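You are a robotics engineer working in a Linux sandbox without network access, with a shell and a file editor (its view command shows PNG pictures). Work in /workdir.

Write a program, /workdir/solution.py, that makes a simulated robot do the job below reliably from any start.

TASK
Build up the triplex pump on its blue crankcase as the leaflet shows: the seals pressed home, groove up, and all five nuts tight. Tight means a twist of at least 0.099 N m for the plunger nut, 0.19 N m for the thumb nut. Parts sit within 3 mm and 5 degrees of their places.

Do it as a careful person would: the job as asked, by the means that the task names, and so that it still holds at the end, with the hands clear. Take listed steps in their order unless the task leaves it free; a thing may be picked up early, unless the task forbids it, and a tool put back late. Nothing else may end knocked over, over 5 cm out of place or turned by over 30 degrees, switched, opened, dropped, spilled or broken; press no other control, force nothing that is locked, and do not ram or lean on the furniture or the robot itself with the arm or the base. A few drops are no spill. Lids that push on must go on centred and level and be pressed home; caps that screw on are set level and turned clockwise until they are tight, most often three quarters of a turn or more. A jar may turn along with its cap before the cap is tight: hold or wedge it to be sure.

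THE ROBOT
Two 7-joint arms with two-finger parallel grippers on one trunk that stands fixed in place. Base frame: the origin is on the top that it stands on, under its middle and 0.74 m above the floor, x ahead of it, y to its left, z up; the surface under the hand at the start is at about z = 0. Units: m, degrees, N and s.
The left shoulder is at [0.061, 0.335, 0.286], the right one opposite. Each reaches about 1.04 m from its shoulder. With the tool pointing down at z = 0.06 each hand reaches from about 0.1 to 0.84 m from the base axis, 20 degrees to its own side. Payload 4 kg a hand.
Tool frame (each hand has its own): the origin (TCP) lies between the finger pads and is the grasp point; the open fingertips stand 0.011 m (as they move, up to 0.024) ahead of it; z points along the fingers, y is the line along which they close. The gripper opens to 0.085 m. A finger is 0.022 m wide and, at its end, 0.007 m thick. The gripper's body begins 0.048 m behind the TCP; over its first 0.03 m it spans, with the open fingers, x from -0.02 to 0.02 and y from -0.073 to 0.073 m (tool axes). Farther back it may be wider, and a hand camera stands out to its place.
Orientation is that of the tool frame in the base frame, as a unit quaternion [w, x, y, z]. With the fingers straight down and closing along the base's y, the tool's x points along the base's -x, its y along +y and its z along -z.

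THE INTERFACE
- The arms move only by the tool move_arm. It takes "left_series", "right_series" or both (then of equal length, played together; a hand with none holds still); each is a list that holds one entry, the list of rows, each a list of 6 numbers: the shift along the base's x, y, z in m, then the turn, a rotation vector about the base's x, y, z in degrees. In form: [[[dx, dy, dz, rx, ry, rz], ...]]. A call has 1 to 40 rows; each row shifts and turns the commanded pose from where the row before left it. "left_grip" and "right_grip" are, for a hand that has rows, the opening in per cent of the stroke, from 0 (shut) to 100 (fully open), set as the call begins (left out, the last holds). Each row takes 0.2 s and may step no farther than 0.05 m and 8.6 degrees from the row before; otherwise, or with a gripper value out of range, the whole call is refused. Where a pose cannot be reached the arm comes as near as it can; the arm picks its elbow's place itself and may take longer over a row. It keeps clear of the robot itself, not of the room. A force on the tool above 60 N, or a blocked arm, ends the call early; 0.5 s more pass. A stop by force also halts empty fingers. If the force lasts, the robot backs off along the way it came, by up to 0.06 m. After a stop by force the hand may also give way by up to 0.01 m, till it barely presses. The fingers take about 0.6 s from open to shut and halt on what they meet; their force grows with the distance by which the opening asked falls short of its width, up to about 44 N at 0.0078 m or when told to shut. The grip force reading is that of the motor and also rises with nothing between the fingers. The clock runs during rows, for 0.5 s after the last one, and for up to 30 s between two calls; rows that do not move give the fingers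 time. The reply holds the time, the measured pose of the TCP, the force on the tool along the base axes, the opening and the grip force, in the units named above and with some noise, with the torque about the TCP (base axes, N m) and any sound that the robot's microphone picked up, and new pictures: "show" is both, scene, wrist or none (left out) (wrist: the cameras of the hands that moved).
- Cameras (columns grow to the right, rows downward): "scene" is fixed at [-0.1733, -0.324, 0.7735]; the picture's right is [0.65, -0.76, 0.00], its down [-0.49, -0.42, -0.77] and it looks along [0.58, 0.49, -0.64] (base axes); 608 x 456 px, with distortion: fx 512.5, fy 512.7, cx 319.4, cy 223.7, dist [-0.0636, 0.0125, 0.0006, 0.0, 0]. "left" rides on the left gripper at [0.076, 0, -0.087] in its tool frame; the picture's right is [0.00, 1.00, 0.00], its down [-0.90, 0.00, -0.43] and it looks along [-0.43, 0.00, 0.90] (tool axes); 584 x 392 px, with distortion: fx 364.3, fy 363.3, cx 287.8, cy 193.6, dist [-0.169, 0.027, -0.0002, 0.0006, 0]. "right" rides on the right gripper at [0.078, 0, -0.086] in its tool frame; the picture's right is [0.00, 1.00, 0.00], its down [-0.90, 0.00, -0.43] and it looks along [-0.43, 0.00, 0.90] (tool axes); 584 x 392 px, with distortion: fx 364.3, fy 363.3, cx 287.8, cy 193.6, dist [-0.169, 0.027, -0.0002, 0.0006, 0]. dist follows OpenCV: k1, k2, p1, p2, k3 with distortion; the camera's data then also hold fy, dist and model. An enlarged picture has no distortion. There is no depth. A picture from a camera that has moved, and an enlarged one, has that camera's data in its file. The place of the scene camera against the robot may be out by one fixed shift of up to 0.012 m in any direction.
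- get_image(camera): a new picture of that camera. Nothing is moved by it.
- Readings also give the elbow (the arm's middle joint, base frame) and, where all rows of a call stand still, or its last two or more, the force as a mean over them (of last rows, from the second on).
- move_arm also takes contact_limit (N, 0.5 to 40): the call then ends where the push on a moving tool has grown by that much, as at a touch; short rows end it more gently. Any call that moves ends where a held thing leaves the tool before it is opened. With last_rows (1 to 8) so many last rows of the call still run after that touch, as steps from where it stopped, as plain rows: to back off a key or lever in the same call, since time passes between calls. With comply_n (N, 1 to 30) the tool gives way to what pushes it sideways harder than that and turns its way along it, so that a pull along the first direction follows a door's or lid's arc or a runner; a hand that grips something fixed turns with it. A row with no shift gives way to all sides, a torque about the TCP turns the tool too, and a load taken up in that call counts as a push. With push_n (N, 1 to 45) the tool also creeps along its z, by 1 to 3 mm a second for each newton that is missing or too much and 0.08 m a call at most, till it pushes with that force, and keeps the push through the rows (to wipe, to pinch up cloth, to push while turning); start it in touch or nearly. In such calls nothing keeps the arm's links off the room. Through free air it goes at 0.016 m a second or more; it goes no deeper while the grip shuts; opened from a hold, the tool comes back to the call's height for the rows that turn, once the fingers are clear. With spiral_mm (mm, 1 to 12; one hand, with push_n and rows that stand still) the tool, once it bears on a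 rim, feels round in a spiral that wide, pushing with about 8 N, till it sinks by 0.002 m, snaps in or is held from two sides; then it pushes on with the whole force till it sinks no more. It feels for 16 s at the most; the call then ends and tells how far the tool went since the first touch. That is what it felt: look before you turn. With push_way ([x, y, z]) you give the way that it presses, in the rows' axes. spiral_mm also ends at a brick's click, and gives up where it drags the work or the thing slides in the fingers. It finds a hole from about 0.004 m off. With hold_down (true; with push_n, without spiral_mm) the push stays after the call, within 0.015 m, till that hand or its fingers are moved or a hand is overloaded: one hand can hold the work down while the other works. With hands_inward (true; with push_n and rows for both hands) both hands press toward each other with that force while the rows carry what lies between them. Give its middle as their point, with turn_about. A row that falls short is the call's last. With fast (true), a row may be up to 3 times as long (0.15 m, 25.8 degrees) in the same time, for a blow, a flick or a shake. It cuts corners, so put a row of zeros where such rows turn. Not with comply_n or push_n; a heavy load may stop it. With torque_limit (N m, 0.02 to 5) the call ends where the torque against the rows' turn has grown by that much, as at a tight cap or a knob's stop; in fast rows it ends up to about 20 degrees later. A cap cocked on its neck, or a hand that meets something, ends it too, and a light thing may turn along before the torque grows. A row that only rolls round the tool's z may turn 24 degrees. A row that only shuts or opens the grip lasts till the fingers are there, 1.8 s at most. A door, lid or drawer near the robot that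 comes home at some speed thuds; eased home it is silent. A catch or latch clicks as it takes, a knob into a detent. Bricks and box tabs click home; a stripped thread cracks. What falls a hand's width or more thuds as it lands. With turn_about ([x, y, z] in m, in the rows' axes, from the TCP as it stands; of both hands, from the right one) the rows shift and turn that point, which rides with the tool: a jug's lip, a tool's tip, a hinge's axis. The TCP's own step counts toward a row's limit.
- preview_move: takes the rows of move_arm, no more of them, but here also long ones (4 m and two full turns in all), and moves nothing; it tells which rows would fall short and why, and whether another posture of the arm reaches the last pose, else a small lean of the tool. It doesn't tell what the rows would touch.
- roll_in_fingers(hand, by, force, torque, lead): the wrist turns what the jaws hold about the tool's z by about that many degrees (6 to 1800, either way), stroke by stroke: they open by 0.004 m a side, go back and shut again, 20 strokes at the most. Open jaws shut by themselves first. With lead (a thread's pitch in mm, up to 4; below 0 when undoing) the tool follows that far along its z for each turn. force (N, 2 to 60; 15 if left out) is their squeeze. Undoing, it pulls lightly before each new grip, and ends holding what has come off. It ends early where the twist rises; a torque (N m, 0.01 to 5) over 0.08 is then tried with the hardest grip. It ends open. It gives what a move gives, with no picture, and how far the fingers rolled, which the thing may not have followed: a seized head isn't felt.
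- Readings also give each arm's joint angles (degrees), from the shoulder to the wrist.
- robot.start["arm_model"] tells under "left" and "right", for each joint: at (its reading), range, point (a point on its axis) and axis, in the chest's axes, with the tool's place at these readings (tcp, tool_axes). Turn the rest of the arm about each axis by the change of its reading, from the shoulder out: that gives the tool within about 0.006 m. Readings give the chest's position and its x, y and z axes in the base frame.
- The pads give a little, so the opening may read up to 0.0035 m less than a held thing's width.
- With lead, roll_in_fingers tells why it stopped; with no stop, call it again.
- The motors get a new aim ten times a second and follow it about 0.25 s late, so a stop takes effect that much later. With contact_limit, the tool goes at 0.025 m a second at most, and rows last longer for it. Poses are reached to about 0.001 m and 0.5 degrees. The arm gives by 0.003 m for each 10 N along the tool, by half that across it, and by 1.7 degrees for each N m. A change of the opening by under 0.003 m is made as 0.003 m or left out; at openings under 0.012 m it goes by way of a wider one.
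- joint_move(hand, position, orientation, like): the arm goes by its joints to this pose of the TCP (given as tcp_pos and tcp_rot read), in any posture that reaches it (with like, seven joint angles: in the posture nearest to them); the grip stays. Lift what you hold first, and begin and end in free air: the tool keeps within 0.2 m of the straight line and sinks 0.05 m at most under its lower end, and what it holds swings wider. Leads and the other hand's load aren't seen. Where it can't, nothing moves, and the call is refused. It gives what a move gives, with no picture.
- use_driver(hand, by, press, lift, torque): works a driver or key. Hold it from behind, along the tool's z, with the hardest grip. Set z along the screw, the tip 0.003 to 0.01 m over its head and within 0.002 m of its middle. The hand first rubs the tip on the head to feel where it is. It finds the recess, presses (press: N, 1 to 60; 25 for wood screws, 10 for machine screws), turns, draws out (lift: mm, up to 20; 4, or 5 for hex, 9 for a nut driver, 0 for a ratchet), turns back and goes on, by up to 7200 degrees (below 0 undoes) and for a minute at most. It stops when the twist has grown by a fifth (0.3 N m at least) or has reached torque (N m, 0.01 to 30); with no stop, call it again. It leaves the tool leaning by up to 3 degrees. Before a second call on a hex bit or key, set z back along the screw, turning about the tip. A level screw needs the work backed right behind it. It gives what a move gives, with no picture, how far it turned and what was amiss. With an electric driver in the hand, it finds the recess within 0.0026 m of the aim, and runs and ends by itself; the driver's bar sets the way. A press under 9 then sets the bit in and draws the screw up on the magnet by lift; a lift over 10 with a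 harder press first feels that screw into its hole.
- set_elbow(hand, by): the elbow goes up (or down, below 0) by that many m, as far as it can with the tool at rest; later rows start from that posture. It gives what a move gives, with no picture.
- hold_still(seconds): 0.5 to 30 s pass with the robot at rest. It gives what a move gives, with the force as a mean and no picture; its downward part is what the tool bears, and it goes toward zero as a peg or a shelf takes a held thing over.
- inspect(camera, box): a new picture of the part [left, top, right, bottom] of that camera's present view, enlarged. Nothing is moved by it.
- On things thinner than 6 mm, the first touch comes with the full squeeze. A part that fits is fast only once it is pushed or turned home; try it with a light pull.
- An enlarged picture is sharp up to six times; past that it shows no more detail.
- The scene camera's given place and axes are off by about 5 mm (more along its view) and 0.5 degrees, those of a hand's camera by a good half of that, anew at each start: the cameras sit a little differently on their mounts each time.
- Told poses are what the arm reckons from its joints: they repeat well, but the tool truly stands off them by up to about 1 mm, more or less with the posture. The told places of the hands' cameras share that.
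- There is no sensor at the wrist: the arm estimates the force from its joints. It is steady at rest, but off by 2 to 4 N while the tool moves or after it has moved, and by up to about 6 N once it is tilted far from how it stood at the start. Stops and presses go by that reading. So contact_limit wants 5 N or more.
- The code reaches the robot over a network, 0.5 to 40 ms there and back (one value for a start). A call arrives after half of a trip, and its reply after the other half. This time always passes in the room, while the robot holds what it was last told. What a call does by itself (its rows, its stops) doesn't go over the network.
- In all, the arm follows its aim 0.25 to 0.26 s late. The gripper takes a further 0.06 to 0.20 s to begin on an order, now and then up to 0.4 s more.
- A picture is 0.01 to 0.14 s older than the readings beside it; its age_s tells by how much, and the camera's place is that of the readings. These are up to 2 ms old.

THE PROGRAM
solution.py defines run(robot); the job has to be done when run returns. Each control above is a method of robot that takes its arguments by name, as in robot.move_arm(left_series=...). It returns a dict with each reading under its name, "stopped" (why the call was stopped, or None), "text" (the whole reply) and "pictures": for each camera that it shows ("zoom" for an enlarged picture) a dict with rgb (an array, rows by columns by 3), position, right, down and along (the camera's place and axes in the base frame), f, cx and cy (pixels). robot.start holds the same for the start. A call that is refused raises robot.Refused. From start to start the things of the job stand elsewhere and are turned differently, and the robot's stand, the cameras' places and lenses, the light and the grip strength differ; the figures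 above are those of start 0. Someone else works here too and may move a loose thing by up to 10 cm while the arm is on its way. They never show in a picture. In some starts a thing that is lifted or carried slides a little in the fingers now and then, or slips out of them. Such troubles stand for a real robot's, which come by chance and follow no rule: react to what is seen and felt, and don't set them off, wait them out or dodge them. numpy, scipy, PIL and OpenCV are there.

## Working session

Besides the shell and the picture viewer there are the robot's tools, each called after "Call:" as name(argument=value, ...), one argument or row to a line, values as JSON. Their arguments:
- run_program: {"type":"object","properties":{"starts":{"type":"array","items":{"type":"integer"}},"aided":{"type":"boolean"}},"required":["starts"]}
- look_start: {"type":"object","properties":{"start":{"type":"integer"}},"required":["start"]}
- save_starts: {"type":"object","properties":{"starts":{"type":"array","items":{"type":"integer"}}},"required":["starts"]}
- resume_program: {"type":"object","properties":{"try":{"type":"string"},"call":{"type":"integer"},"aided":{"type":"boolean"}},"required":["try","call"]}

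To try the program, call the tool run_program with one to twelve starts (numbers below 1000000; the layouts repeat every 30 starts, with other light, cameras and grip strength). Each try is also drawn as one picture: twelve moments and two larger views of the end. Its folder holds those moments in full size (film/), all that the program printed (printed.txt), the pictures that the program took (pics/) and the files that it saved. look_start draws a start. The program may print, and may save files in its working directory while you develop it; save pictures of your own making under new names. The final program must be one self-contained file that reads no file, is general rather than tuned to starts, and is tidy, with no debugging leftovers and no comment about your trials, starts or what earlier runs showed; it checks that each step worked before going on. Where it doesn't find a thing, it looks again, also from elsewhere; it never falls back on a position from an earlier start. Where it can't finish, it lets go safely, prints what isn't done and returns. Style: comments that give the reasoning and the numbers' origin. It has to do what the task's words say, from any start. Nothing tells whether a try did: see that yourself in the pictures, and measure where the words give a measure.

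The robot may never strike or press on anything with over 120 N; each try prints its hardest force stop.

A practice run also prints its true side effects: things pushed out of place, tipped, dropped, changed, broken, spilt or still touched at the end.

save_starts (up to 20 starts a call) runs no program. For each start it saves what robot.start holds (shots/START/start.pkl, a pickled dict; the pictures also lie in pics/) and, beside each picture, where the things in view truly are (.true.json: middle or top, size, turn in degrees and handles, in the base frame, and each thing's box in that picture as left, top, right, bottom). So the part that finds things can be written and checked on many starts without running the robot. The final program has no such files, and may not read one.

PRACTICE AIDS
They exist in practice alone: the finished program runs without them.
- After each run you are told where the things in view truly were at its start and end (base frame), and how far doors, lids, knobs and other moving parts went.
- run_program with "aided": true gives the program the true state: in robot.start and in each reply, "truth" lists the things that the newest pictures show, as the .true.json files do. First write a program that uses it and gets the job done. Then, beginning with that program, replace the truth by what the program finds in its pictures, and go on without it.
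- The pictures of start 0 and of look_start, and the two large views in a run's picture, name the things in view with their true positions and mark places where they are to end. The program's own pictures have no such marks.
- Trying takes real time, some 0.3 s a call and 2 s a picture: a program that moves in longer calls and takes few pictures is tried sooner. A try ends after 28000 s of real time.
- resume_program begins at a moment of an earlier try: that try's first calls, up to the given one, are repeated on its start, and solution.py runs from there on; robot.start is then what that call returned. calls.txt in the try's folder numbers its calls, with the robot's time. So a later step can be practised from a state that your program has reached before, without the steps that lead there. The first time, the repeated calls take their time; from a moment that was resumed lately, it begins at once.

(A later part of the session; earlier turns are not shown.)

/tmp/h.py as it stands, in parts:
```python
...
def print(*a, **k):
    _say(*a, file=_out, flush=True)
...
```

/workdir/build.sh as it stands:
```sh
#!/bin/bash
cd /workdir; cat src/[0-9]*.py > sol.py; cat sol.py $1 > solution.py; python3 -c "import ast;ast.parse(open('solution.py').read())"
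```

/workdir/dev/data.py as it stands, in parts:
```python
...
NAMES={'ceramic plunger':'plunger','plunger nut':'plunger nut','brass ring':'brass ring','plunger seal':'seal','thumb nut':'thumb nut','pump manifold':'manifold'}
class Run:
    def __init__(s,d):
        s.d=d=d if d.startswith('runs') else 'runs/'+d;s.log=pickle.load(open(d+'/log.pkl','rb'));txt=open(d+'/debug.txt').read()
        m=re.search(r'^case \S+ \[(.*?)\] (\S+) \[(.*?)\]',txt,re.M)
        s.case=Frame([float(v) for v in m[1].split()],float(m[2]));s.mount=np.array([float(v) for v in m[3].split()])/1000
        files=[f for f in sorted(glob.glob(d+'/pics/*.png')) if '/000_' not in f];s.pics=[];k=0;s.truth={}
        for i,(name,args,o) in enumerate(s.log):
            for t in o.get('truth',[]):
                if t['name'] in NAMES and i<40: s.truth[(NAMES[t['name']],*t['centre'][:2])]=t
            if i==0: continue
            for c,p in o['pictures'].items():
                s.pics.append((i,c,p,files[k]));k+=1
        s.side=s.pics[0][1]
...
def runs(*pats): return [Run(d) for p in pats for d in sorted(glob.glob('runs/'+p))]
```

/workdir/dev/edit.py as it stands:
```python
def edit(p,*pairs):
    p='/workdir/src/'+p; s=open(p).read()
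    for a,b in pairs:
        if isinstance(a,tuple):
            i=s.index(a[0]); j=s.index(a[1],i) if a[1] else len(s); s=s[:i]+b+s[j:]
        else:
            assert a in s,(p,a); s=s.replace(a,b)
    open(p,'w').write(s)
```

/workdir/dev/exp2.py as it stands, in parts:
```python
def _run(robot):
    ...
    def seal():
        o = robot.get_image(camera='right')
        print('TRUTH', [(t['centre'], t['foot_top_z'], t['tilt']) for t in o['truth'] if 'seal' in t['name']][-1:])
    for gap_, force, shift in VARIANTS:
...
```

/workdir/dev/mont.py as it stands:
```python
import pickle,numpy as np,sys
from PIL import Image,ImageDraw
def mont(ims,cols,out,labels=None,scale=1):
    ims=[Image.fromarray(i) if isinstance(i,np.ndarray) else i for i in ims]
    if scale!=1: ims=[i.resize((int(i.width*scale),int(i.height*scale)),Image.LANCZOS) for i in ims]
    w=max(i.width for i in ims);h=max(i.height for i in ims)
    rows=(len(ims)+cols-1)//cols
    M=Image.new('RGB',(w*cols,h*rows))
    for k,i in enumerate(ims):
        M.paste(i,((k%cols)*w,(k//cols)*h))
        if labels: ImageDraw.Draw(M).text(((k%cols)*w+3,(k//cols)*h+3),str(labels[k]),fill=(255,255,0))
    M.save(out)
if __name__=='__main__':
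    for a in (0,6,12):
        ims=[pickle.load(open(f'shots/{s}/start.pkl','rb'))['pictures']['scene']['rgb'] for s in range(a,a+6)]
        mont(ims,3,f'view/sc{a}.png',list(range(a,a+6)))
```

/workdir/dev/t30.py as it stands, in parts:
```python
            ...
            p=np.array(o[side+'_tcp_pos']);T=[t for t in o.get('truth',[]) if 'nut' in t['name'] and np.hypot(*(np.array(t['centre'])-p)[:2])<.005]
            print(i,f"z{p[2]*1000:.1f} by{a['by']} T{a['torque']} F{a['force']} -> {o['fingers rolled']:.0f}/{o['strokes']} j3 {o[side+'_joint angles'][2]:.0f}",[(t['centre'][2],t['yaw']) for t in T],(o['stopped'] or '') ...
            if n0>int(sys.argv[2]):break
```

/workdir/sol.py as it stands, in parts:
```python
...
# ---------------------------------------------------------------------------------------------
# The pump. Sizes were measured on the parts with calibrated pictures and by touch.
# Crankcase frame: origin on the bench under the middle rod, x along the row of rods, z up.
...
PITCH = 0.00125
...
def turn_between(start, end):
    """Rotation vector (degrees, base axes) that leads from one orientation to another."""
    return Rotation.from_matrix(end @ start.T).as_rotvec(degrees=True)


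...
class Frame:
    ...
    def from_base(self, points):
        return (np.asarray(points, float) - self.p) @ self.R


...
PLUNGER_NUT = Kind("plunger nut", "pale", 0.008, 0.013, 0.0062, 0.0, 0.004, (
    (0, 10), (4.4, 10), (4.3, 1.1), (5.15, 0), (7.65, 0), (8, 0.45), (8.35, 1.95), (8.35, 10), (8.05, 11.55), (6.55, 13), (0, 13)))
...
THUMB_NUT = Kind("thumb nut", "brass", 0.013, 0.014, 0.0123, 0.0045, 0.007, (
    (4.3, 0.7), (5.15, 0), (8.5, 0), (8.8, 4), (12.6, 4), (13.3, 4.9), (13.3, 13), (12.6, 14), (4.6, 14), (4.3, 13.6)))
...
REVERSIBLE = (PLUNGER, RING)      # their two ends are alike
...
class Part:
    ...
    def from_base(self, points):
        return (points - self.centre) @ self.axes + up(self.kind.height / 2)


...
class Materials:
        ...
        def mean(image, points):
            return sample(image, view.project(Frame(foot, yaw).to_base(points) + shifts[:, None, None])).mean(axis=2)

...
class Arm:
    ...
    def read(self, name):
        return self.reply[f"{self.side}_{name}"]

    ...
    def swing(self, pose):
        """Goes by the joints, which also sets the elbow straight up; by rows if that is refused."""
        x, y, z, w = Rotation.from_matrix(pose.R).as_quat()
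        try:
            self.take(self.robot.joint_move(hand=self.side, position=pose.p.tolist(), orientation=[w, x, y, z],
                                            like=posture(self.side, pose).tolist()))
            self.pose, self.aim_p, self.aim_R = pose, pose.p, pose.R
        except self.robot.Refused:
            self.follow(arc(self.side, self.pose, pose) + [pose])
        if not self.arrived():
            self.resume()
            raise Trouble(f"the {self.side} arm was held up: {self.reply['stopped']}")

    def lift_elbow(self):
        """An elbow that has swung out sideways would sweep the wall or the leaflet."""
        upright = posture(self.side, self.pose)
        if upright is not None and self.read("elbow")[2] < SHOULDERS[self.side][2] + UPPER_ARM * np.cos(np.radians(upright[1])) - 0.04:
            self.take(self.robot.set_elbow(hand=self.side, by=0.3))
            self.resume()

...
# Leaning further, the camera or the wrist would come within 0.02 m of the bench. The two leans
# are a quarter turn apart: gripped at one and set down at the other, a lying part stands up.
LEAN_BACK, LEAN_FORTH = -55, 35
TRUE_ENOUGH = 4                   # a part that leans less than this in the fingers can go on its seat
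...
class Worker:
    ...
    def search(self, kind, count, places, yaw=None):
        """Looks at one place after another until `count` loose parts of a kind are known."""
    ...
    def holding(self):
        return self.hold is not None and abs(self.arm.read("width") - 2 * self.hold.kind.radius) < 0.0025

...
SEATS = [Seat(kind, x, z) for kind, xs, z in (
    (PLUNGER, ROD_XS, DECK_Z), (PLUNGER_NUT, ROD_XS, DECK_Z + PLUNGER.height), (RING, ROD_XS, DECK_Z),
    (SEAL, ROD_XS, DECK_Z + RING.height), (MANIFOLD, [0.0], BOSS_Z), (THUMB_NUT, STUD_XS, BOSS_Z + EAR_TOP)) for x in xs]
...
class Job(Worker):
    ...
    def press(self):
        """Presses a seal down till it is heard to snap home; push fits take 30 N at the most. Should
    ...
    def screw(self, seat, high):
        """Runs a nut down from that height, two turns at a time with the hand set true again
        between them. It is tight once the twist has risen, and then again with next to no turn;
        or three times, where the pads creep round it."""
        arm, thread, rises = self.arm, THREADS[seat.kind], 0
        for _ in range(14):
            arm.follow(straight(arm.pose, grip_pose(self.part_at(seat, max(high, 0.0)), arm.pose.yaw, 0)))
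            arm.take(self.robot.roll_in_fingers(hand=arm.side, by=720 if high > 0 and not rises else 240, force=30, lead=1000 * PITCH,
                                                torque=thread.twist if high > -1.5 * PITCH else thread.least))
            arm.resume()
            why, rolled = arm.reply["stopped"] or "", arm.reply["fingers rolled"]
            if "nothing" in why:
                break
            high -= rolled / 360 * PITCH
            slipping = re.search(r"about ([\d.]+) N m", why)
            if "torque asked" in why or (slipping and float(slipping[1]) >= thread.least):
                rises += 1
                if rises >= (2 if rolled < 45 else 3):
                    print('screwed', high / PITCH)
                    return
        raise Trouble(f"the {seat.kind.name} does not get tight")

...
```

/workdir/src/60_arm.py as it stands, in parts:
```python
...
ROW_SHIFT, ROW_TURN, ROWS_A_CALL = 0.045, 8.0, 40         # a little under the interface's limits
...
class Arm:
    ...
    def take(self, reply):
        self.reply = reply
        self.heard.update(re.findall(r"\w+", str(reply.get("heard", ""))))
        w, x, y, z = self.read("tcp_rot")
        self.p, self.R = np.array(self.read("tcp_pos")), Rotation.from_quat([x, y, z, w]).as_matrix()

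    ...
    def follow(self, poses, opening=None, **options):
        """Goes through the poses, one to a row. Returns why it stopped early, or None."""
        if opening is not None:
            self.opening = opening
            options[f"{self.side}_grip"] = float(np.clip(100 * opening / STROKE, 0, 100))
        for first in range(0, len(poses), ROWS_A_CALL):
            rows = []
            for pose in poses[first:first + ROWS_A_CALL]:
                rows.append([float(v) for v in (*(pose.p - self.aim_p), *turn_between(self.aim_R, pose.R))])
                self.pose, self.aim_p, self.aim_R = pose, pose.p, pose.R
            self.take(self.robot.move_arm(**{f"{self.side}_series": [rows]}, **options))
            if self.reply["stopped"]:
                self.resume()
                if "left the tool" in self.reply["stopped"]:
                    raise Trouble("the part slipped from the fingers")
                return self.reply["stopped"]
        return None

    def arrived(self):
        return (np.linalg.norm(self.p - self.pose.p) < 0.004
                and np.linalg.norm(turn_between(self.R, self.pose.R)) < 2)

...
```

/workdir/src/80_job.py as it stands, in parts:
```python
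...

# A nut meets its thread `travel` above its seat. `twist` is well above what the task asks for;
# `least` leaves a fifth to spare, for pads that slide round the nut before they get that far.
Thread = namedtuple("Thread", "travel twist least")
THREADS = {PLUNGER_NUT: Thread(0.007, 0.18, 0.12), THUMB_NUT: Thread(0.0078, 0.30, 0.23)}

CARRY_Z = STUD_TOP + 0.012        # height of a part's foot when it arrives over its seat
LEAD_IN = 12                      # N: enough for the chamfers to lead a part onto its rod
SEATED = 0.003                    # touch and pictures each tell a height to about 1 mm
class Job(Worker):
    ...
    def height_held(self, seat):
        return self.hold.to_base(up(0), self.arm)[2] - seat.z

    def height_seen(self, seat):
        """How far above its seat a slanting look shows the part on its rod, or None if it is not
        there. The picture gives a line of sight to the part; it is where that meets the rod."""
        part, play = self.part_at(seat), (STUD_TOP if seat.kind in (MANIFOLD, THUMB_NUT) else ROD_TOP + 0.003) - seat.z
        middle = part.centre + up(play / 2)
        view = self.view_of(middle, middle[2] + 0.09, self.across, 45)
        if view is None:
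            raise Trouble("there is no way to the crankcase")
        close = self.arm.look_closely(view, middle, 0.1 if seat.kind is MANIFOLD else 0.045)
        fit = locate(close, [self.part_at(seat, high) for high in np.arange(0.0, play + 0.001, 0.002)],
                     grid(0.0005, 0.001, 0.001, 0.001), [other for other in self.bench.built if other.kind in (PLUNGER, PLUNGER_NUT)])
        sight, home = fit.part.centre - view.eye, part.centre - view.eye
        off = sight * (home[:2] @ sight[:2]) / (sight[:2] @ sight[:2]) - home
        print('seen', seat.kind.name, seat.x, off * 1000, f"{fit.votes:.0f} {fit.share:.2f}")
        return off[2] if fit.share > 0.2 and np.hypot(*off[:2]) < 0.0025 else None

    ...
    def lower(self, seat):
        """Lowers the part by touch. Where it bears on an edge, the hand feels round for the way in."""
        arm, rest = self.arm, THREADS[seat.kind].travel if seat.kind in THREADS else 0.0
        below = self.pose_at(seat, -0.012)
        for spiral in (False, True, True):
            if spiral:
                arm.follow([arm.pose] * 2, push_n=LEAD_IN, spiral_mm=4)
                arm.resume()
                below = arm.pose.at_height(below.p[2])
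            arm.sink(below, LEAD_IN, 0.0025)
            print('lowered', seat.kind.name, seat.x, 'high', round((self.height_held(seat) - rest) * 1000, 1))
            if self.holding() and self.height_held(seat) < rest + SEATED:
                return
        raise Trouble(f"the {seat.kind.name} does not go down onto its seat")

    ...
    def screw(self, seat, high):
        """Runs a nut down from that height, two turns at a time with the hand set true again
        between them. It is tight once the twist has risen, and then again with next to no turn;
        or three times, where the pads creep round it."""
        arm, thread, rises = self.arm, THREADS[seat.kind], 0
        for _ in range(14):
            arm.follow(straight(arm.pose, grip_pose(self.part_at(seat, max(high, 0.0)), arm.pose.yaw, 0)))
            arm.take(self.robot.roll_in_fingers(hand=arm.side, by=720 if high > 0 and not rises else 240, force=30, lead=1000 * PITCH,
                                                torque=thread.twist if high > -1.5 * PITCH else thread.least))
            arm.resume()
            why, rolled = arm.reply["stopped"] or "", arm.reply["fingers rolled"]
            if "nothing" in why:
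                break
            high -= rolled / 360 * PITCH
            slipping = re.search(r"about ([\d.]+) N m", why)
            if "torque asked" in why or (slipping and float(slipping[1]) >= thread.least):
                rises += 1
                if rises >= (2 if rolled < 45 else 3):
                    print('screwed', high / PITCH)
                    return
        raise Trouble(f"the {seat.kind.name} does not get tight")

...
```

Call:
run_program(
  starts=[3,12,5,17],
  aided=true,
)

```text
start 3: the program ran to its end; ended at 1694 s after 381 calls; force stops 0; side effects: none; picture: runs/017_start3/film.png
truly, at the start (base frame, m): ceramic plunger middle [0.252, 0.379, 0.02], turned 130.0 degrees; brass ring middle [0.515, -0.043, 0.005], turned 34.0 degrees; ceramic plunger middle [0.432, 0.257, 0.02], turned 31.0 degrees; brass ring middle [0.322, 0.017, 0.005], turned 119.0 degrees; ceramic plunger middle [0.466, 0.455, 0.02], turned 15.0 degrees; pump manifold middle [0.44, -0.02, 0.028], turned -90.0 degrees; plunger nut middle [0.254, 0.27, 0.007], turned -13.0 degrees; plunger seal middle [0.25, 0.079, 0.005], turned 144.0 degrees; plunger nut middle [0.16, 0.36, 0.007], turned -37.0 degrees; plunger seal middle [0.225, 0.191, 0.005], turned -178.0 degrees; plunger nut middle [0.4, 0.441, 0.007], turned -97.0 degrees; plunger seal middle [0.476, 0.221, 0.005], turned -172.0 degrees; thumb nut middle [0.437, 0.391, 0.007], turned -89.0 degrees; thumb nut middle [0.13, 0.408, 0.007], turned -76.0 degrees; push pin middle [0.347, -0.185, 0.016], turned -90.0 degrees; trigger spring middle [0.387, -0.225, 0.025], turned -90.0 degrees
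truly, at the end (base frame, m): brass ring middle [0.361, 0.26, 0.053], turned -52.0 degrees; brass ring middle [0.36, 0.18, 0.053], turned 75.0 degrees; brass ring middle [0.361, 0.22, 0.053], turned 77.0 degrees; pump manifold middle [0.36, 0.22, 0.086], turned -90.0 degrees; thumb nut middle [0.36, 0.142, 0.116], turned 141.0 degrees; thumb nut middle [0.36, 0.298, 0.116], turned 120.0 degrees; leaflet middle [0.629, 0.22, 0.133], turned -90.0 degrees

start 12: the program ran to its end; ended at 1621 s after 315 calls; force stops 0; side effects: none; picture: runs/017_start12/film.png
truly, at the start (base frame, m): ceramic plunger middle [0.153, 0.017, 0.02], turned -61.0 degrees; brass ring middle [0.599, -0.227, 0.005], turned 137.0 degrees; ceramic plunger middle [0.425, -0.338, 0.02], turned -139.0 degrees; brass ring middle [0.442, -0.055, 0.005], turned 63.0 degrees; ceramic plunger middle [0.233, -0.132, 0.02], turned 31.0 degrees; brass ring middle [0.448, -0.527, 0.005], turned 118.0 degrees; pump manifold middle [0.627, -0.346, 0.028], turned -44.0 degrees; plunger nut middle [0.334, -0.296, 0.007], turned -26.0 degrees; plunger seal middle [0.552, -0.422, 0.005], turned 32.0 degrees; plunger nut middle [0.491, -0.084, 0.007], turned -112.0 degrees; plunger seal middle [0.463, -0.624, 0.005], turned -150.0 degrees; plunger nut middle [0.304, -0.031, 0.007], turned 112.0 degrees; plunger seal middle [0.357, -0.371, 0.005], turned -140.0 degrees; thumb nut middle [0.33, 0.06, 0.007], turned 0.0 degrees; thumb nut middle [0.38, -0.037, 0.007], turned -159.0 degrees; leaflet middle [0.611, -0.008, 0.133], turned -46.0 degrees
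truly, at the end (base frame, m): brass ring middle [0.389, -0.163, 0.053], turned 53.0 degrees; ceramic plunger middle [0.417, -0.191, 0.068], turned 146.0 degrees; brass ring middle [0.418, -0.191, 0.053], turned -1.0 degrees; brass ring middle [0.446, -0.219, 0.053], turned 103.0 degrees; pump manifold middle [0.417, -0.191, 0.086], turned -45.0 degrees; plunger nut middle [0.445, -0.219, 0.094], turned -95.0 degrees; plunger seal middle [0.445, -0.219, 0.062], turned -13.0 degrees; plunger nut middle [0.389, -0.163, 0.094], turned -164.0 degrees; plunger nut middle [0.417, -0.191, 0.094], turned -57.0 degrees; plunger seal middle [0.389, -0.163, 0.062], turned -177.0 degrees; thumb nut middle [0.362, -0.136, 0.116], turned -134.0 degrees; thumb nut middle [0.472, -0.246, 0.116], turned 58.0 degrees; leaflet middle [0.611, -0.008, 0.133], turned -46.0 degrees

start 5: the program ran to its end; ended at 1833 s after 441 calls; force stops 0; side effects: none; picture: runs/017_start5/film.png
truly, at the start (base frame, m): ceramic plunger middle [0.587, 0.425, 0.02], turned 148.0 degrees; brass ring middle [0.251, 0.086, 0.005], turned -126.0 degrees; ceramic plunger middle [0.159, 0.406, 0.02], turned 125.0 degrees; brass ring middle [0.279, -0.085, 0.005], turned 4.0 degrees; ceramic plunger middle [0.413, 0.359, 0.02], turned 136.0 degrees; brass ring middle [0.362, -0.028, 0.005], turned -64.0 degrees; pump manifold middle [0.473, -0.023, 0.028], turned 90.0 degrees; plunger nut middle [0.485, 0.283, 0.007], turned 103.0 degrees; plunger seal middle [0.227, -0.005, 0.005], turned -102.0 degrees; plunger nut middle [0.247, 0.316, 0.007], turned -166.0 degrees; plunger seal middle [0.478, 0.114, 0.005], turned -130.0 degrees; plunger nut middle [0.209, 0.152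, 0.007], turned -149.0 degrees; plunger seal middle [0.199, -0.121, 0.005], turned -123.0 degrees; thumb nut middle [0.263, 0.413, 0.007], turned -14.0 degrees; thumb nut middle [0.169, 0.264, 0.007], turned -9.0 degrees; push pin middle [0.347, -0.235, 0.016], turned -90.0 degrees
truly, at the end (base frame, m): brass ring middle [0.36, 0.209, 0.053], turned 174.0 degrees; brass ring middle [0.36, 0.17, 0.053], turned -27.0 degrees; brass ring middle [0.359, 0.129, 0.053], turned -105.0 degrees; pump manifold middle [0.36, 0.17, 0.086], turned 90.0 degrees; thumb nut middle [0.36, 0.092, 0.116], turned -148.0 degrees; thumb nut middle [0.36, 0.248, 0.116], turned -61.0 degrees; leaflet middle [0.632, 0.174, 0.133], turned -90.0 degrees

start 17: the program ran to its end; ended at 2092 s after 395 calls; force stops 0; side effects: none; picture: runs/017_start17/film.png
truly, at the start (base frame, m): ceramic plunger middle [0.217, -0.321, 0.02], turned -77.0 degrees; brass ring middle [0.532, -0.385, 0.005], turned -157.0 degrees; ceramic plunger middle [0.364, -0.271, 0.02], turned -141.0 degrees; brass ring middle [0.576, -0.166, 0.005], turned -10.0 degrees; ceramic plunger middle [0.189, -0.193, 0.02], turned -132.0 degrees; brass ring middle [0.494, -0.515, 0.005], turned 32.0 degrees; pump manifold middle [0.667, -0.3, 0.028], turned -46.0 degrees; plunger nut middle [0.138, -0.08, 0.007], turned 161.0 degrees; plunger seal middle [0.485, -0.112, 0.005], turned -108.0 degrees; plunger nut middle [0.262, 0.065, 0.007], turned -157.0 degrees; plunger seal middle [0.408, -0.562, 0.005], turned 120.0 degrees; plunger nut middle [0.424, -0.04, 0.007], turned 120.0 degrees; plunger seal middle [0.417, -0.353, 0.005], turned -155.0 degrees; thumb nut middle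 [0.297, -0.214, 0.007], turned 142.0 degrees; thumb nut middle [0.251, -0.272, 0.007], turned -103.0 degrees; leaflet middle [0.607, -0.001, 0.133], turned -45.0 degrees
truly, at the end (base frame, m): brass ring middle [0.418, -0.191, 0.053], turned 168.0 degrees; ceramic plunger middle [0.445, -0.219, 0.068], turned 131.0 degrees; brass ring middle [0.39, -0.162, 0.053], turned 59.0 degrees; brass ring middle [0.446, -0.22, 0.053], turned 6.0 degrees; pump manifold middle [0.417, -0.19, 0.086], turned -45.0 degrees; plunger seal middle [0.446, -0.219, 0.062], turned 168.0 degrees; plunger nut middle [0.417, -0.191, 0.094], turned 18.0 degrees; plunger seal middle [0.417, -0.191, 0.062], turned 141.0 degrees; thumb nut middle [0.362, -0.136, 0.116], turned 79.0 degrees; thumb nut middle [0.472, -0.246, 0.116], turned -170.0 degrees; leaflet middle [0.607, -0.001, 0.133], turned -45.0 degrees
```

```bash
cd /workdir && cat > dev/sum.py <<'E'
from data import *
for r in runs(*sys.argv[1:]):
    txt=open(r.d+'/debug.txt').read();L=txt.split('\n')
    print('==',r.d[5:],r.side,*[l for l in L if l.startswith(('The pump','Stopped','real','Traceback'))])
    st={}
    for n,a,o in r.log:
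        for t in o.get('truth',[]):
            if t['name'] in NAMES:
                for k,s in enumerate(SEATS):
                    if s.kind.name==NAMES[t['name']] and np.hypot(*(r.case.from_base(t['centre'])[:2]-[s.x,0]))<.004 and t['foot_top_z'][0]<s.z+.012: st[k]=(round((t['foot_top_z'][0]-s.z)*1000),t['tilt'] if s.kind not in REVERSIBLE else t['tilt']%180)
    if st: print('  off seat:',{k:st.get(k) for k in range(15) if st.get(k)!=(0,0)})
    print('  seen',*[f"{float(m[1].split()[2]):.1f}"+('' if float(m[2])>.5 else f'({m[2]})') for m in re.finditer(r'^seen .*\[(.*)\] \S+ (\S+)',txt,re.M)])
    print('  low',*re.findall(r'^lowered.* (\S+)$',txt,re.M),'| press',*[m.replace(' ','') for m in re.findall(r'^pressed (.*)',txt,re.M)])
    out=[]
    for i,(n,a,o) in enumerate(r.log):
        if n=='roll_in_fingers':
            why=o['stopped'] or '';m=re.search(r'about ([\d.]+)',why)
            out.append(('|' if r.log[i-2][0]!=n else '')+('.' if not why and a['by']==720 else f" {o['fingers rolled']:.0f}"+('' if not why else f"r{a['torque']}" if 'asked' in why else 's'+m[1] if m else '?')))
    print('  roll',''.join(out))
    print('  picks',txt.count('\npick'),'relays',txt.count('\nset down'),'unwinds',sum(n=='joint_move' for n,a,o in r.log),'elbows',sum(n=='set_elbow' for n,a,o in r.log),'strays',txt.count('\nstray'),'slid',*[m[0][5:12]+m[1] for m in re.finditer(r'hold .*slid (\[.*\] \S+) share (\S+)',txt) if max(abs(float(v)) for v in m[1].replace('[','').replace(']','').split())>3 or float(m[2])<.35])
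    for k,l in enumerate(L):
        if re.search('TROUBLE|SHORT|REFUSED',l): print('  ',k+1,l[:150])
    extra={re.sub(r'\d+','N',m) for m in re.findall(r'(leant on[^\n]{0,40}|hardest press[^\n]{0,40}|heard: (?!snap)\w+)',txt)}
    if extra: print('  ',extra)
E
python3 dev/sum.py '017_*'
```

```text
== 017_start12 right The pump is built. real 1563 from 11:34:15
  off seat: {}
  seen 1.2 1.1 0.7 0.6 0.8 0.7 0.2 -0.5 0.8 1.0 1.1 0.5 0.3 1.0 0.8
  low 0.7 0.4 0.5 1.1 3.0 0.8 1.3 -0.0 0.0 -0.2 1.4 1.3 0.6 -0.5 -0.8 -0.6 | press 24snap 24snap 24snap
  roll |... 30r0.18 30r0.18|... 41r0.18 2r0.18|... 2r0.18 141r0.18 180r0.18|... 11r0.3 1r0.3|... 11r0.3 1r0.3
  picks 15 relays 0 unwinds 2 elbows 2 strays 0 slid
== 017_start17 right The pump is built. real 1969 from 11:34:14
  off seat: {}
  seen 0.9 0.9 0.3 0.1 0.1 0.5 0.3 0.0 -0.8 -0.0 0.0 0.2 -1.8 0.6 0.7
  low 0.6 0.4 0.3 1.1 1.2 1.3 0.4 0.1 0.4 1.6 1.3 1.1 -0.3 0.1 0.3 | press 24None 36None tipssnap 24None 36None tipssnap 24snap
  roll |... 240 240 2r0.12 212r0.12 66r0.12|... 240 240 2r0.12 1r0.12|... 240 240 1r0.12 2r0.12|... 230r0.3 240 240 22r0.23|... 2r0.3 227r0.3 57r0.3
  picks 20 relays 5 unwinds 3 elbows 1 strays 0 slid brass r[ 1.5308 -0.536   3.3542] 0.8
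== 017_start3 left The pump is built. real 1633 from 11:34:13
  off seat: {}
  seen 1.5 2.0 1.4 1.0 1.2 1.5 0.9 0.5 0.2 1.3 -2.2(0.16) 0.7 1.4 0.5 1.7 1.5
  low 0.9 1.3 0.9 1.4 1.4 1.2 0.7 0.7 0.6 1.8 1.7 2.1 0.7 0.6 0.7 | press 24snap 24snap 24snap
  roll |... 11r0.18 2r0.18|... 12r0.18 2r0.18|... 2r0.18 23r0.18|... 22r0.3 151r0.3 31r0.3|... 31r0.3 2r0.3
  picks 21 relays 5 unwinds 3 elbows 2 strays 0 slid
   240 TROUBLE the fingers did not close on the seal
== 017_start5 left The pump is built. real 1695 from 11:34:12
  off seat: {}
  seen 1.8 1.9 1.7 -0.4(-0.14) 1.3 1.6 1.3 2.3 1.7 1.9 1.4 1.6 1.9 0.8 1.9 2.2
  low 1.2 0.9 1.0 2.7 1.6 1.2 1.6 0.9 0.4 0.4 29.6 1.3 30.5 1.5 1.4 48.0 -1.0 0.6 0.9 | press 24snap 24snap 24snap
  roll | 170?|... 17r0.18 2r0.18|... 11r0.18 2r0.18|... 1r0.18 1r0.18|... 1r0.3 2r0.3|... 2r0.3 2r0.3
  picks 25 relays 8 unwinds 4 elbows 2 strays 0 slid
   101 TROUBLE the plunger nut does not get tight
   112 TROUBLE the fingers did not close on the plunger nut
```

```bash
cd /workdir && sed -n '84,124p' runs/017_start5/debug.txt | cut -c1-185; python3 - <<'E'
import sys;sys.path.insert(0,'dev')
from data import *
r=Run('017_start5');last=None
for i,(n,a,o) in enumerate(r.log[:140]):
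    T=[(t['centre'],t['tilt']) for t in o.get('truth',[]) if t['name']=='plunger nut']
    if i>90 and T and T!=last and n!='move_arm': print(i,n,T);last=T
for r in runs('017_*','015_*'): print(r.d,max(o.get(r.side+'_finger_force',0) for n,a,o in r.log))
E
```

```text
   #94 move_ l1 t203.4 p[0.3615 0.2087 0.0896] F[-1.6  0.8 -0.4] Tz0.05 w0.0344 q[ 16  24  -9 126   9  31  58] 
   #95 move_ l4 t204.7 p[0.3611 0.2086 0.1655] F[-0.7 -1.2 -0.5] Tz-0.06 w0.0344 q[ 12  14 -12 120   5  46  63] 
   #96 move_ l17 t209.1 p[0.4072 0.2073 0.1842] F[-0.7  0.6  0.1] Tz0.12 w0.0848 q[ 20  30   7  94  -8  76 -10] 
seen plunger 0.04 [-0.0015 -0.124   1.7035] 99 0.64
   #99 move_ l12 t213.0 p[0.4951 0.2683 0.098 ] F[0.8 1.1 0.6] Tz0.0 w0.0324 q[  5  33  -4 105   3  42  39] 
identify plunger nut 0/-0:81/118~0 90/144:-7/125~5 180/0:13/154~15 90/-29:-11/93~15
pick plunger nut [0.4851 0.2835 0.    ] 0 0 pose 130.0 0.0
   #102 move_ l17 t218.4 p[0.4846 0.2819 0.027 ] F[-0.4  1.2  0.6] Tz-0.04 w0.0324 q[  4  40  -3 110   4  30  41] 
   #103 move_ l1 t219.5 p[0.4846 0.2819 0.027 ] F[-0.2  1.1  0.9] Tz-0.03 w0.016 q[  4  40  -3 110   4  30  41] 
   #104 move_ l3 t220.6 p[0.4851 0.2813 0.0669] F[-0.3 -0.3 -1. ] Tz-0.14 w0.016 q[  4  35  -3 109   3  36  41] 
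   #105 move_ l12 t223.6 p[0.3603 0.1267 0.1602] F[2.4 0.5 0.3] Tz-0.09 w0.016 q[ 19  20 -18 114   8  47  48] 
hold plunger nut [-0.9398 -0.     20.4975] -0.2 slid [ 0.6008  0.1213 -0.8359] 1.1 share 0.53
   #108 move_ l26 t228.2 p[0.3604 0.1267 0.1239] F[-0.2 -0.4  1.3] Tz-0.04 w0.016 q[ 20  24 -17 117  10  40  46] stopped in row 20 (left hand): the force on the tool changed by as much 
lowered plunger nut -0.04 high 2.7
   #109 move_ l1 t229.3 p[0.3604 0.1267 0.1238] F[ 0.1 -0.6  0.6] Tz-0.04 w0.032 q[ 20  24 -17 117  10  40  46] 
   #110 move_ l1 t230.1 p[0.36   0.1291 0.1233] F[ 1.2  1.2 -1.9] Tz0.06 w0.032 q[ 21  24 -17 117  11  41  46] 
   #111 roll_ l t251.6 p[0.3613 0.1299 0.1208] F[ 0.1  0.4 -0.6] Tz0.12 w0.0052 q[ 16  25 -22 117  14  41  33] the grip shut on nothing fingers rolled: 170.0 strokes: 2
TROUBLE the plunger nut does not get tight
   #112 move_ l1 t252.9 p[0.3612 0.1299 0.1207] F[-0.4 -0.2 -1.6] Tz0.06 w0.032 q[ 16  25 -22 117  14  41  33] 
   #113 move_ l3 t254.0 p[0.3612 0.1301 0.1849] F[ 1.3 -1.   0.6] Tz-0.09 w0.032 q[ 13  18 -25 112  10  52  37] 
   #114 move_ l16 t258.4 p[0.4075 0.1289 0.1896] F[ 1.6  0.  -0.1] Tz-0.05 w0.0852 q[ 20  33  -6  88  -5  78 -24] 
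seen plunger nut -0.04 [ 0.0011  0.3112 -0.3596] -15 -0.14
   #117 move_ l14 t262.1 p[0.3223 0.0907 0.3089] F[ 0.4  1.9 -0.7] Tz-0.1 w0.0852 q[  78   12   14  100   26   79 -116] 
   #119 move_ l18 t267.7 p[0.2217 0.14   0.0952] F[-1.4  0.1  0.8] Tz-0.02 w0.0316 q[ 54  20   6 132  -3  36   4] 
identify plunger nut 0/-0:78/117~0 90/135:2/131~10 180/-0:30/151~18 90/-44:-3/98~21
pick plunger nut [0.2088 0.1517 0.    ] 0 0 pose 130.0 8.0
   #122 move_ l16 t272.8 p[0.2101 0.1507 0.027 ] F[ 1.4 -0.3  0.5] Tz0.17 w0.0316 q[ 52  32   3 138  -5  18   5] 
   #123 move_ l1 t273.9 p[0.2102 0.1507 0.0269] F[ 1.5 -0.3  0.5] Tz0.18 w0.0 q[ 52  32   3 138  -5  18   5] 
TROUBLE the fingers did not close on the plunger nut
   #124 move_ l1 t275.1 p[0.2101 0.1507 0.0269] F[ 1.6 -0.2  0.5] Tz0.17 w0.032 q[ 52  32   3 138  -5  18   5] 
   #125 move_ l4 t276.4 p[0.21   0.1504 0.1163] F[-0.2  0.4  1.1] Tz-0.06 w0.032 q[ 54  15   5 133  -2  39   2] 
   #126 move_ l20 t281.2 p[0.1828 0.1027 0.3089] F[-0.5  0.6  0.5] Tz-0.11 w0.0852 q[  78   10   -6  103   18   92 -147] 
   #128 move_ l14 t286.6 p[0.2647 0.3197 0.0929] F[-0.8  0.1 -0.4] Tz-0.04 w0.0316 q[ 19  23  25 134 -16  43  10] 
identify plunger nut 0/-0:73/114~0 90/17:-11/104~22 180/-0:32/146~15 90/-6:-21/103~20
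pick plunger nut [0.2479 0.3149 0.    ] 0 0 pose 190.0 16.0
   #131 move_ l16 t291.5 p[0.2516 0.3156 0.0272] F[ 1.3  1.1 -0.7] Tz0.13 w0.0316 q[ 12  34  17 139 -26  27  18] 
   #132 move_ l1 t292.6 p[0.2516 0.3157 0.0272] F[ 1.3  1.1 -0.7] Tz0.13 w0.016 q[ 12  34  17 139 -26  27  18] 
   #133 move_ l3 t293.8 p[0.2515 0.3159 0.0664] F[-0.4  1.   1.5] Tz0.0 w0.016 q[ 17  27  22 138 -19  35  12] 
   #134 move_ l11 t296.6 p[0.365  0.3802 0.0661] F[ 0.2  1.3 -1.4] Tz0.2 w0.016 q[  8  36  25 116 -17  49  18] 
   #135 move_ l3 t297.7 p[0.3653 0.3801 0.0411] F[-1.9 -0.8  1.8] Tz0.1 w0.016 q[  7  39  24 117 -19  45  20] 
   #136 move_ l21 t301.4 p[0.366  0.38   0.0275] F[ 0.5 -2.2 -0.8] Tz0.11 w0.016 q[  6  41  22 117 -20  43  20] stopped in row 16 (left hand): the force on the tool changed by as much a
91 get_image [([0.485, 0.283, 0.007], 0), ([0.247, 0.316, 0.007], 0), ([0.209, 0.152, 0.007], 0)]
106 get_image [([0.359, 0.127, 0.14], 0), ([0.247, 0.316, 0.007], 0), ([0.209, 0.152, 0.007], 0)]
111 roll_in_fingers [([0.107, 0.453, 0.008], 90), ([0.247, 0.316, 0.007], 0), ([0.209, 0.152, 0.007], 0)]
127 get_image [([0.107, 0.453, 0.008], 90), ([0.247, 0.316, 0.007], 0), ([0.237, 0.233, 0.007], 0)]
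runs/017_start12 34.6
runs/017_start17 25.4
runs/017_start3 36.8
runs/017_start5 41.6
runs/015_start1 40.6
runs/015_start16 28.6
runs/015_start2 33.6
runs/015_start8 38.3
```

```bash
cd /workdir && cat > dev/t35.py <<'E'
# tracking errors
from data import *
def track(r):
    s=r.side;aim=np.array(r.log[0][2][s+'_tcp_pos']);out=[]
    for i,(n,a,o) in enumerate(r.log):
        if s+'_tcp_pos' not in o or n in('get_image','inspect','start'):continue
        p=np.array(o[s+'_tcp_pos'])
        if n=='move_arm' and s+'_series' in a:
            rows=np.array(a[s+'_series'][0]);aim=aim+rows[:,:3].sum(0)
            if o['stopped'] or 'push_n' in a: out.append((i,'stop',(p-aim)*[1,1,0],rows));aim=p
            else: out.append((i,'move',p-aim,rows))
        elif a.get('hand')==s: aim=np.array(a['position']) if n=='joint_move' else p
    return out
if __name__=='__main__':
  for r in runs(*sys.argv[1:]):
    T=track(r);E=np.array([t[2] for t in T if t[1]=='move'])*1000;E=E[np.linalg.norm(E,axis=1)<5];h=np.hypot(E[:,0],E[:,1])
    print(r.d[5:],'mean',E.mean(0).round(2),'sd',E.std(0).round(2),'lat p50/90/99',np.percentile(h,[50,90,99]).round(1))
  r=Run('017_start5')
  for i,k,e,rows in track(r):
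    if 95<i<136: print(i,k,(e*1000).round(1),len(rows),(rows[:,:3].sum(0)*1000).round(1),rows[:,3:].sum(0).round())
E
python3 dev/t35.py '015_*' '017_*'
```

```text
015_start1 mean [-0.21 -0.11 -0.28] sd [0.41 0.44 0.59] lat p50/90/99 [0.6 1.  1.4]
015_start16 mean [-0.04 -0.11 -0.13] sd [0.45 0.4  0.71] lat p50/90/99 [0.5 1.  1.4]
015_start2 mean [-0.19 -0.22 -0.21] sd [0.43 0.61 0.49] lat p50/90/99 [0.6 1.3 1.9]
015_start8 mean [-0.09 -0.06 -0.35] sd [0.44 0.43 0.63] lat p50/90/99 [0.5 1.  1.6]
017_start12 mean [ 0.16 -0.33 -0.23] sd [0.52 0.52 0.59] lat p50/90/99 [0.6 1.3 1.7]
017_start17 mean [ 0.11 -0.1  -0.24] sd [0.42 0.4  0.59] lat p50/90/99 [0.5 0.9 1.3]
017_start3 mean [ 0.05 -0.11 -0.28] sd [0.49 0.41 0.63] lat p50/90/99 [0.5 1.  1.4]
017_start5 mean [-0.13 -0.19 -0.24] sd [0.39 0.62 0.58] lat p50/90/99 [0.5 1.3 1.8]
96 move [-0.4 -1.6 -0.3] 17 [46.1 -1.5 19.5] [12. 12. 90.]
99 move [-0.1 -2.  -0.2] 12 [ 87.5  61.3 -86.2] [ -8. -18. -50.]
102 move [-0.5 -1.6 -1.2] 17 [-10.1  13.2 -70. ] [0. 0. 0.]
103 move [-0.5 -1.6 -1.2] 1 [0. 0. 0.] [0. 0. 0.]
104 move [-0.  -2.2 -0.1] 3 [ 0.   0.  38.8] [0. 0. 0.]
105 move [-0.5 -1.3 -1.3] 12 [-124.4 -155.5   94.5] [  0.   0. -40.]
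108 stop [-0.5 -1.9  0. ] 26 [  0.1   0.6 -59.3] [0. 0. 0.]
109 move [ 0.   0.  -0.1] 1 [0. 0. 0.] [ 0.  0. -0.]
110 move [-0.8  0.2  0.1] 1 [ 0.4  2.2 -0.7] [ 0. -0.  0.]
112 move [-0.1  0.  -0.1] 1 [0. 0. 0.] [ 0. -0. -0.]
113 move [-0.1  0.2 -0.1] 3 [ 0.   0.  64.2] [0. 0. 0.]
114 move [ 0.1 -0.  -1.4] 16 [46.1 -1.   6. ] [12. 14. 81.]
117 move [ 0.1 -0.1 -1.1] 14 [-85.1 -38.1 119. ] [ 19. -45.  45.]
119 move [-0.1  0.7 -0.9] 18 [-100.4   48.5 -213.9] [  1.  34. -95.]
122 move [ 0.1  0.5 -1.2] 16 [-11.8  10.9 -67.9] [0. 0. 0.]
123 move [ 0.2  0.5 -1.3] 1 [0. 0. 0.] [0. 0. 0.]
124 move [ 0.1  0.5 -1.3] 1 [0. 0. 0.] [0. 0. 0.]
125 move [-0.   0.2 -0.6] 4 [ 0.   0.  88.7] [0. 0. 0.]
126 move [ 0.2 -0.1 -1.1] 20 [-27.5 -47.4 193.1] [  3. -32. 110.]
128 move [-0.4  0.5 -1.3] 14 [  82.5  216.3 -215.8] [-26.  37. -50.]
131 move [-0.1  0.1 -1.1] 16 [-13.3  -3.6 -65.9] [0. 0. 0.]
132 move [-0.1  0.2 -1.1] 1 [0. 0. 0.] [0. 0. 0.]
133 move [-0.2  0.4 -0.8] 3 [ 0.   0.  38.9] [0. 0. 0.]
134 move [-0.3  0.6 -1.1] 11 [113.6  64.1  -0. ] [-0.  0.  0.]
135 move [-0.   0.5 -1.1] 3 [  0.   0. -25.] [0. 0. 0.]
```

```bash
cd /workdir && cat > dev/t36.py <<'E'
from t35 import *
A=[];B=[];Z=[]
for r in runs('015_*','017_*'):
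    T=track(r)
    for (i0,k0,e0,r0),(i,k,e,rows) in zip(T,T[1:]):
        if k0=='move' and r.log[i][1].get('contact_limit') in (10,12) and rows[:,2].sum()<-.03 and np.abs(e).max()<.004 and np.abs(e0).max()<.004:
            (A if k=='move' else B).append(np.r_[e[:2],(e-e0)[:2]]*1000)
            if k=='move':Z.append([e[2]*1000,(e-e0)[2]*1000])
for X in (A,B):
    X=np.array(X);print(len(X),[np.percentile(np.hypot(*X[:,j:j+2].T),[50,90,97,100]).round(1) for j in (0,2)])
Z=np.array(Z);print(Z.mean(0),Z.std(0))
E
python3 dev/t36.py
```

```text
164 [array([0.5, 1.1, 1.5, 1.9]), array([0.5, 0.8, 1. , 1.3])]
120 [array([0.5, 1.1, 1.4, 2. ]), array([0.8, 1.3, 1.6, 1.9])]
[-0.7147 -0.4629] [0.5989 0.428 ]
```

```bash
cd /workdir && python3 - <<'E'
import sys;sys.path.insert(0,'dev')
from edit import edit
edit('60_arm.py',
 ('''                return self.reply["stopped"]
        return None
''','''                return self.reply["stopped"]
        if self.arrived():                        # a stop can leave the count 2 mm out; one reading scatters by 0.5 mm
            self.aim_p = self.aim_p + 0.3 * (self.p - self.pose.p)
        return None
'''))
edit('80_job.py',
 ("fit.share > 0.2 and","fit.share > 0.35 and"),
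 (('# A nut meets its thread','CARRY_Z ='),'''# A nut meets its thread `travel` above its seat. `twist` is well above what the task asks for;
# `least` leaves a tenth to spare, for pads that slide round the nut before they get that far.
Thread = namedtuple("Thread", "travel twist least")
THREADS = {PLUNGER_NUT: Thread(0.007, 0.18, 0.11), THUMB_NUT: Thread(0.0078, 0.30, 0.21)}

'''),
 ('''        """Lowers the part by touch. Where it bears on an edge, the hand feels round for the way in."""''',
  '''        """Lowers the part by touch. Where it bears on an edge, the hand feels round for the way in.
        With a nut it always does: on the rod's edge that sits hardly higher than on the thread."""'''),
 ("if self.holding() and self.height_held(seat) < rest + SEATED:","if (spiral or seat.kind not in THREADS) and self.holding() and self.height_held(seat) < rest + SEATED:"),
 ('''            arm.take(self.robot.roll_in_fingers(hand=arm.side, by=720 if high > 0 and not rises else 240, force=30, lead=1000 * PITCH,
                                                torque=thread.twist if high > -1.5 * PITCH else thread.least))
''','''            twist = float(np.interp(high / PITCH, (-3, -1), (thread.least, thread.twist)))
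            arm.take(self.robot.roll_in_fingers(hand=arm.side, by=720 if high > 0 and not rises else 240,
                                                force=30, torque=twist, lead=1000 * PITCH))
'''))
E
sed -i 's/f"r{a\[.torque.\]}"/f"r{a[chr(116)+chr(111)+chr(114)+chr(113)+chr(117)+chr(101)]:.2f}"/' dev/sum.py; grep -n "torque\|chr" dev/sum.py | cut -c1-200; ./build.sh dev/harness.py; sed -n '/    def follow/,/    def arrived/p' src/60_arm.py
```

```text
18:            out.append(('|' if r.log[i-2][0]!=n else '')+('.' if not why and a['by']==720 else f" {o['fingers rolled']:.0f}"+('' if not why else f"r{a[chr(116)+chr(111)+chr(114)+chr(113)+chr(117)+c
    def follow(self, poses, opening=None, **options):
        """Goes through the poses, one to a row. Returns why it stopped early, or None."""
        if opening is not None:
            self.opening = opening
            options[f"{self.side}_grip"] = float(np.clip(100 * opening / STROKE, 0, 100))
        for first in range(0, len(poses), ROWS_A_CALL):
            rows = []
            for pose in poses[first:first + ROWS_A_CALL]:
                rows.append([float(v) for v in (*(pose.p - self.aim_p), *turn_between(self.aim_R, pose.R))])
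                self.pose, self.aim_p, self.aim_R = pose, pose.p, pose.R
            self.take(self.robot.move_arm(**{f"{self.side}_series": [rows]}, **options))
            if self.reply["stopped"]:
                self.resume()
                if "left the tool" in self.reply["stopped"]:
                    raise Trouble("the part slipped from the fingers")
                return self.reply["stopped"]
        if self.arrived():                        # a stop can leave the count 2 mm out; one reading scatters by 0.5 mm
            self.aim_p = self.aim_p + 0.3 * (self.p - self.pose.p)
        return None

    def arrived(self):
```

```bash
cd /workdir && python3 - <<'E'
import sys;sys.path.insert(0,'dev')
from edit import edit
edit('60_arm.py',
 (("            rows = []\n","            self.take(self.robot.move_arm"),'''            rows = [self.row_to(pose) for pose in poses[first:first + ROWS_A_CALL]]
'''),
 ('''    def follow(self, poses''','''    def row_to(self, pose):
        """The row that leads on to a pose; for the one it is at, a row that stands quite still."""
        if pose is self.pose:
            return [0.0] * 6
        row = [float(v) for v in (*(pose.p - self.aim_p), *turn_between(self.aim_R, pose.R))]
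        self.pose, self.aim_p, self.aim_R = pose, pose.p, pose.R
        return row

    def follow(self, poses'''),
 ("self.aim_p = self.aim_p + 0.3 * (self.p - self.pose.p)","self.aim_p = self.pose.p + 0.3 * (self.p - self.pose.p)"))
E
./build.sh dev/harness.py
```

```text
(no output)
```

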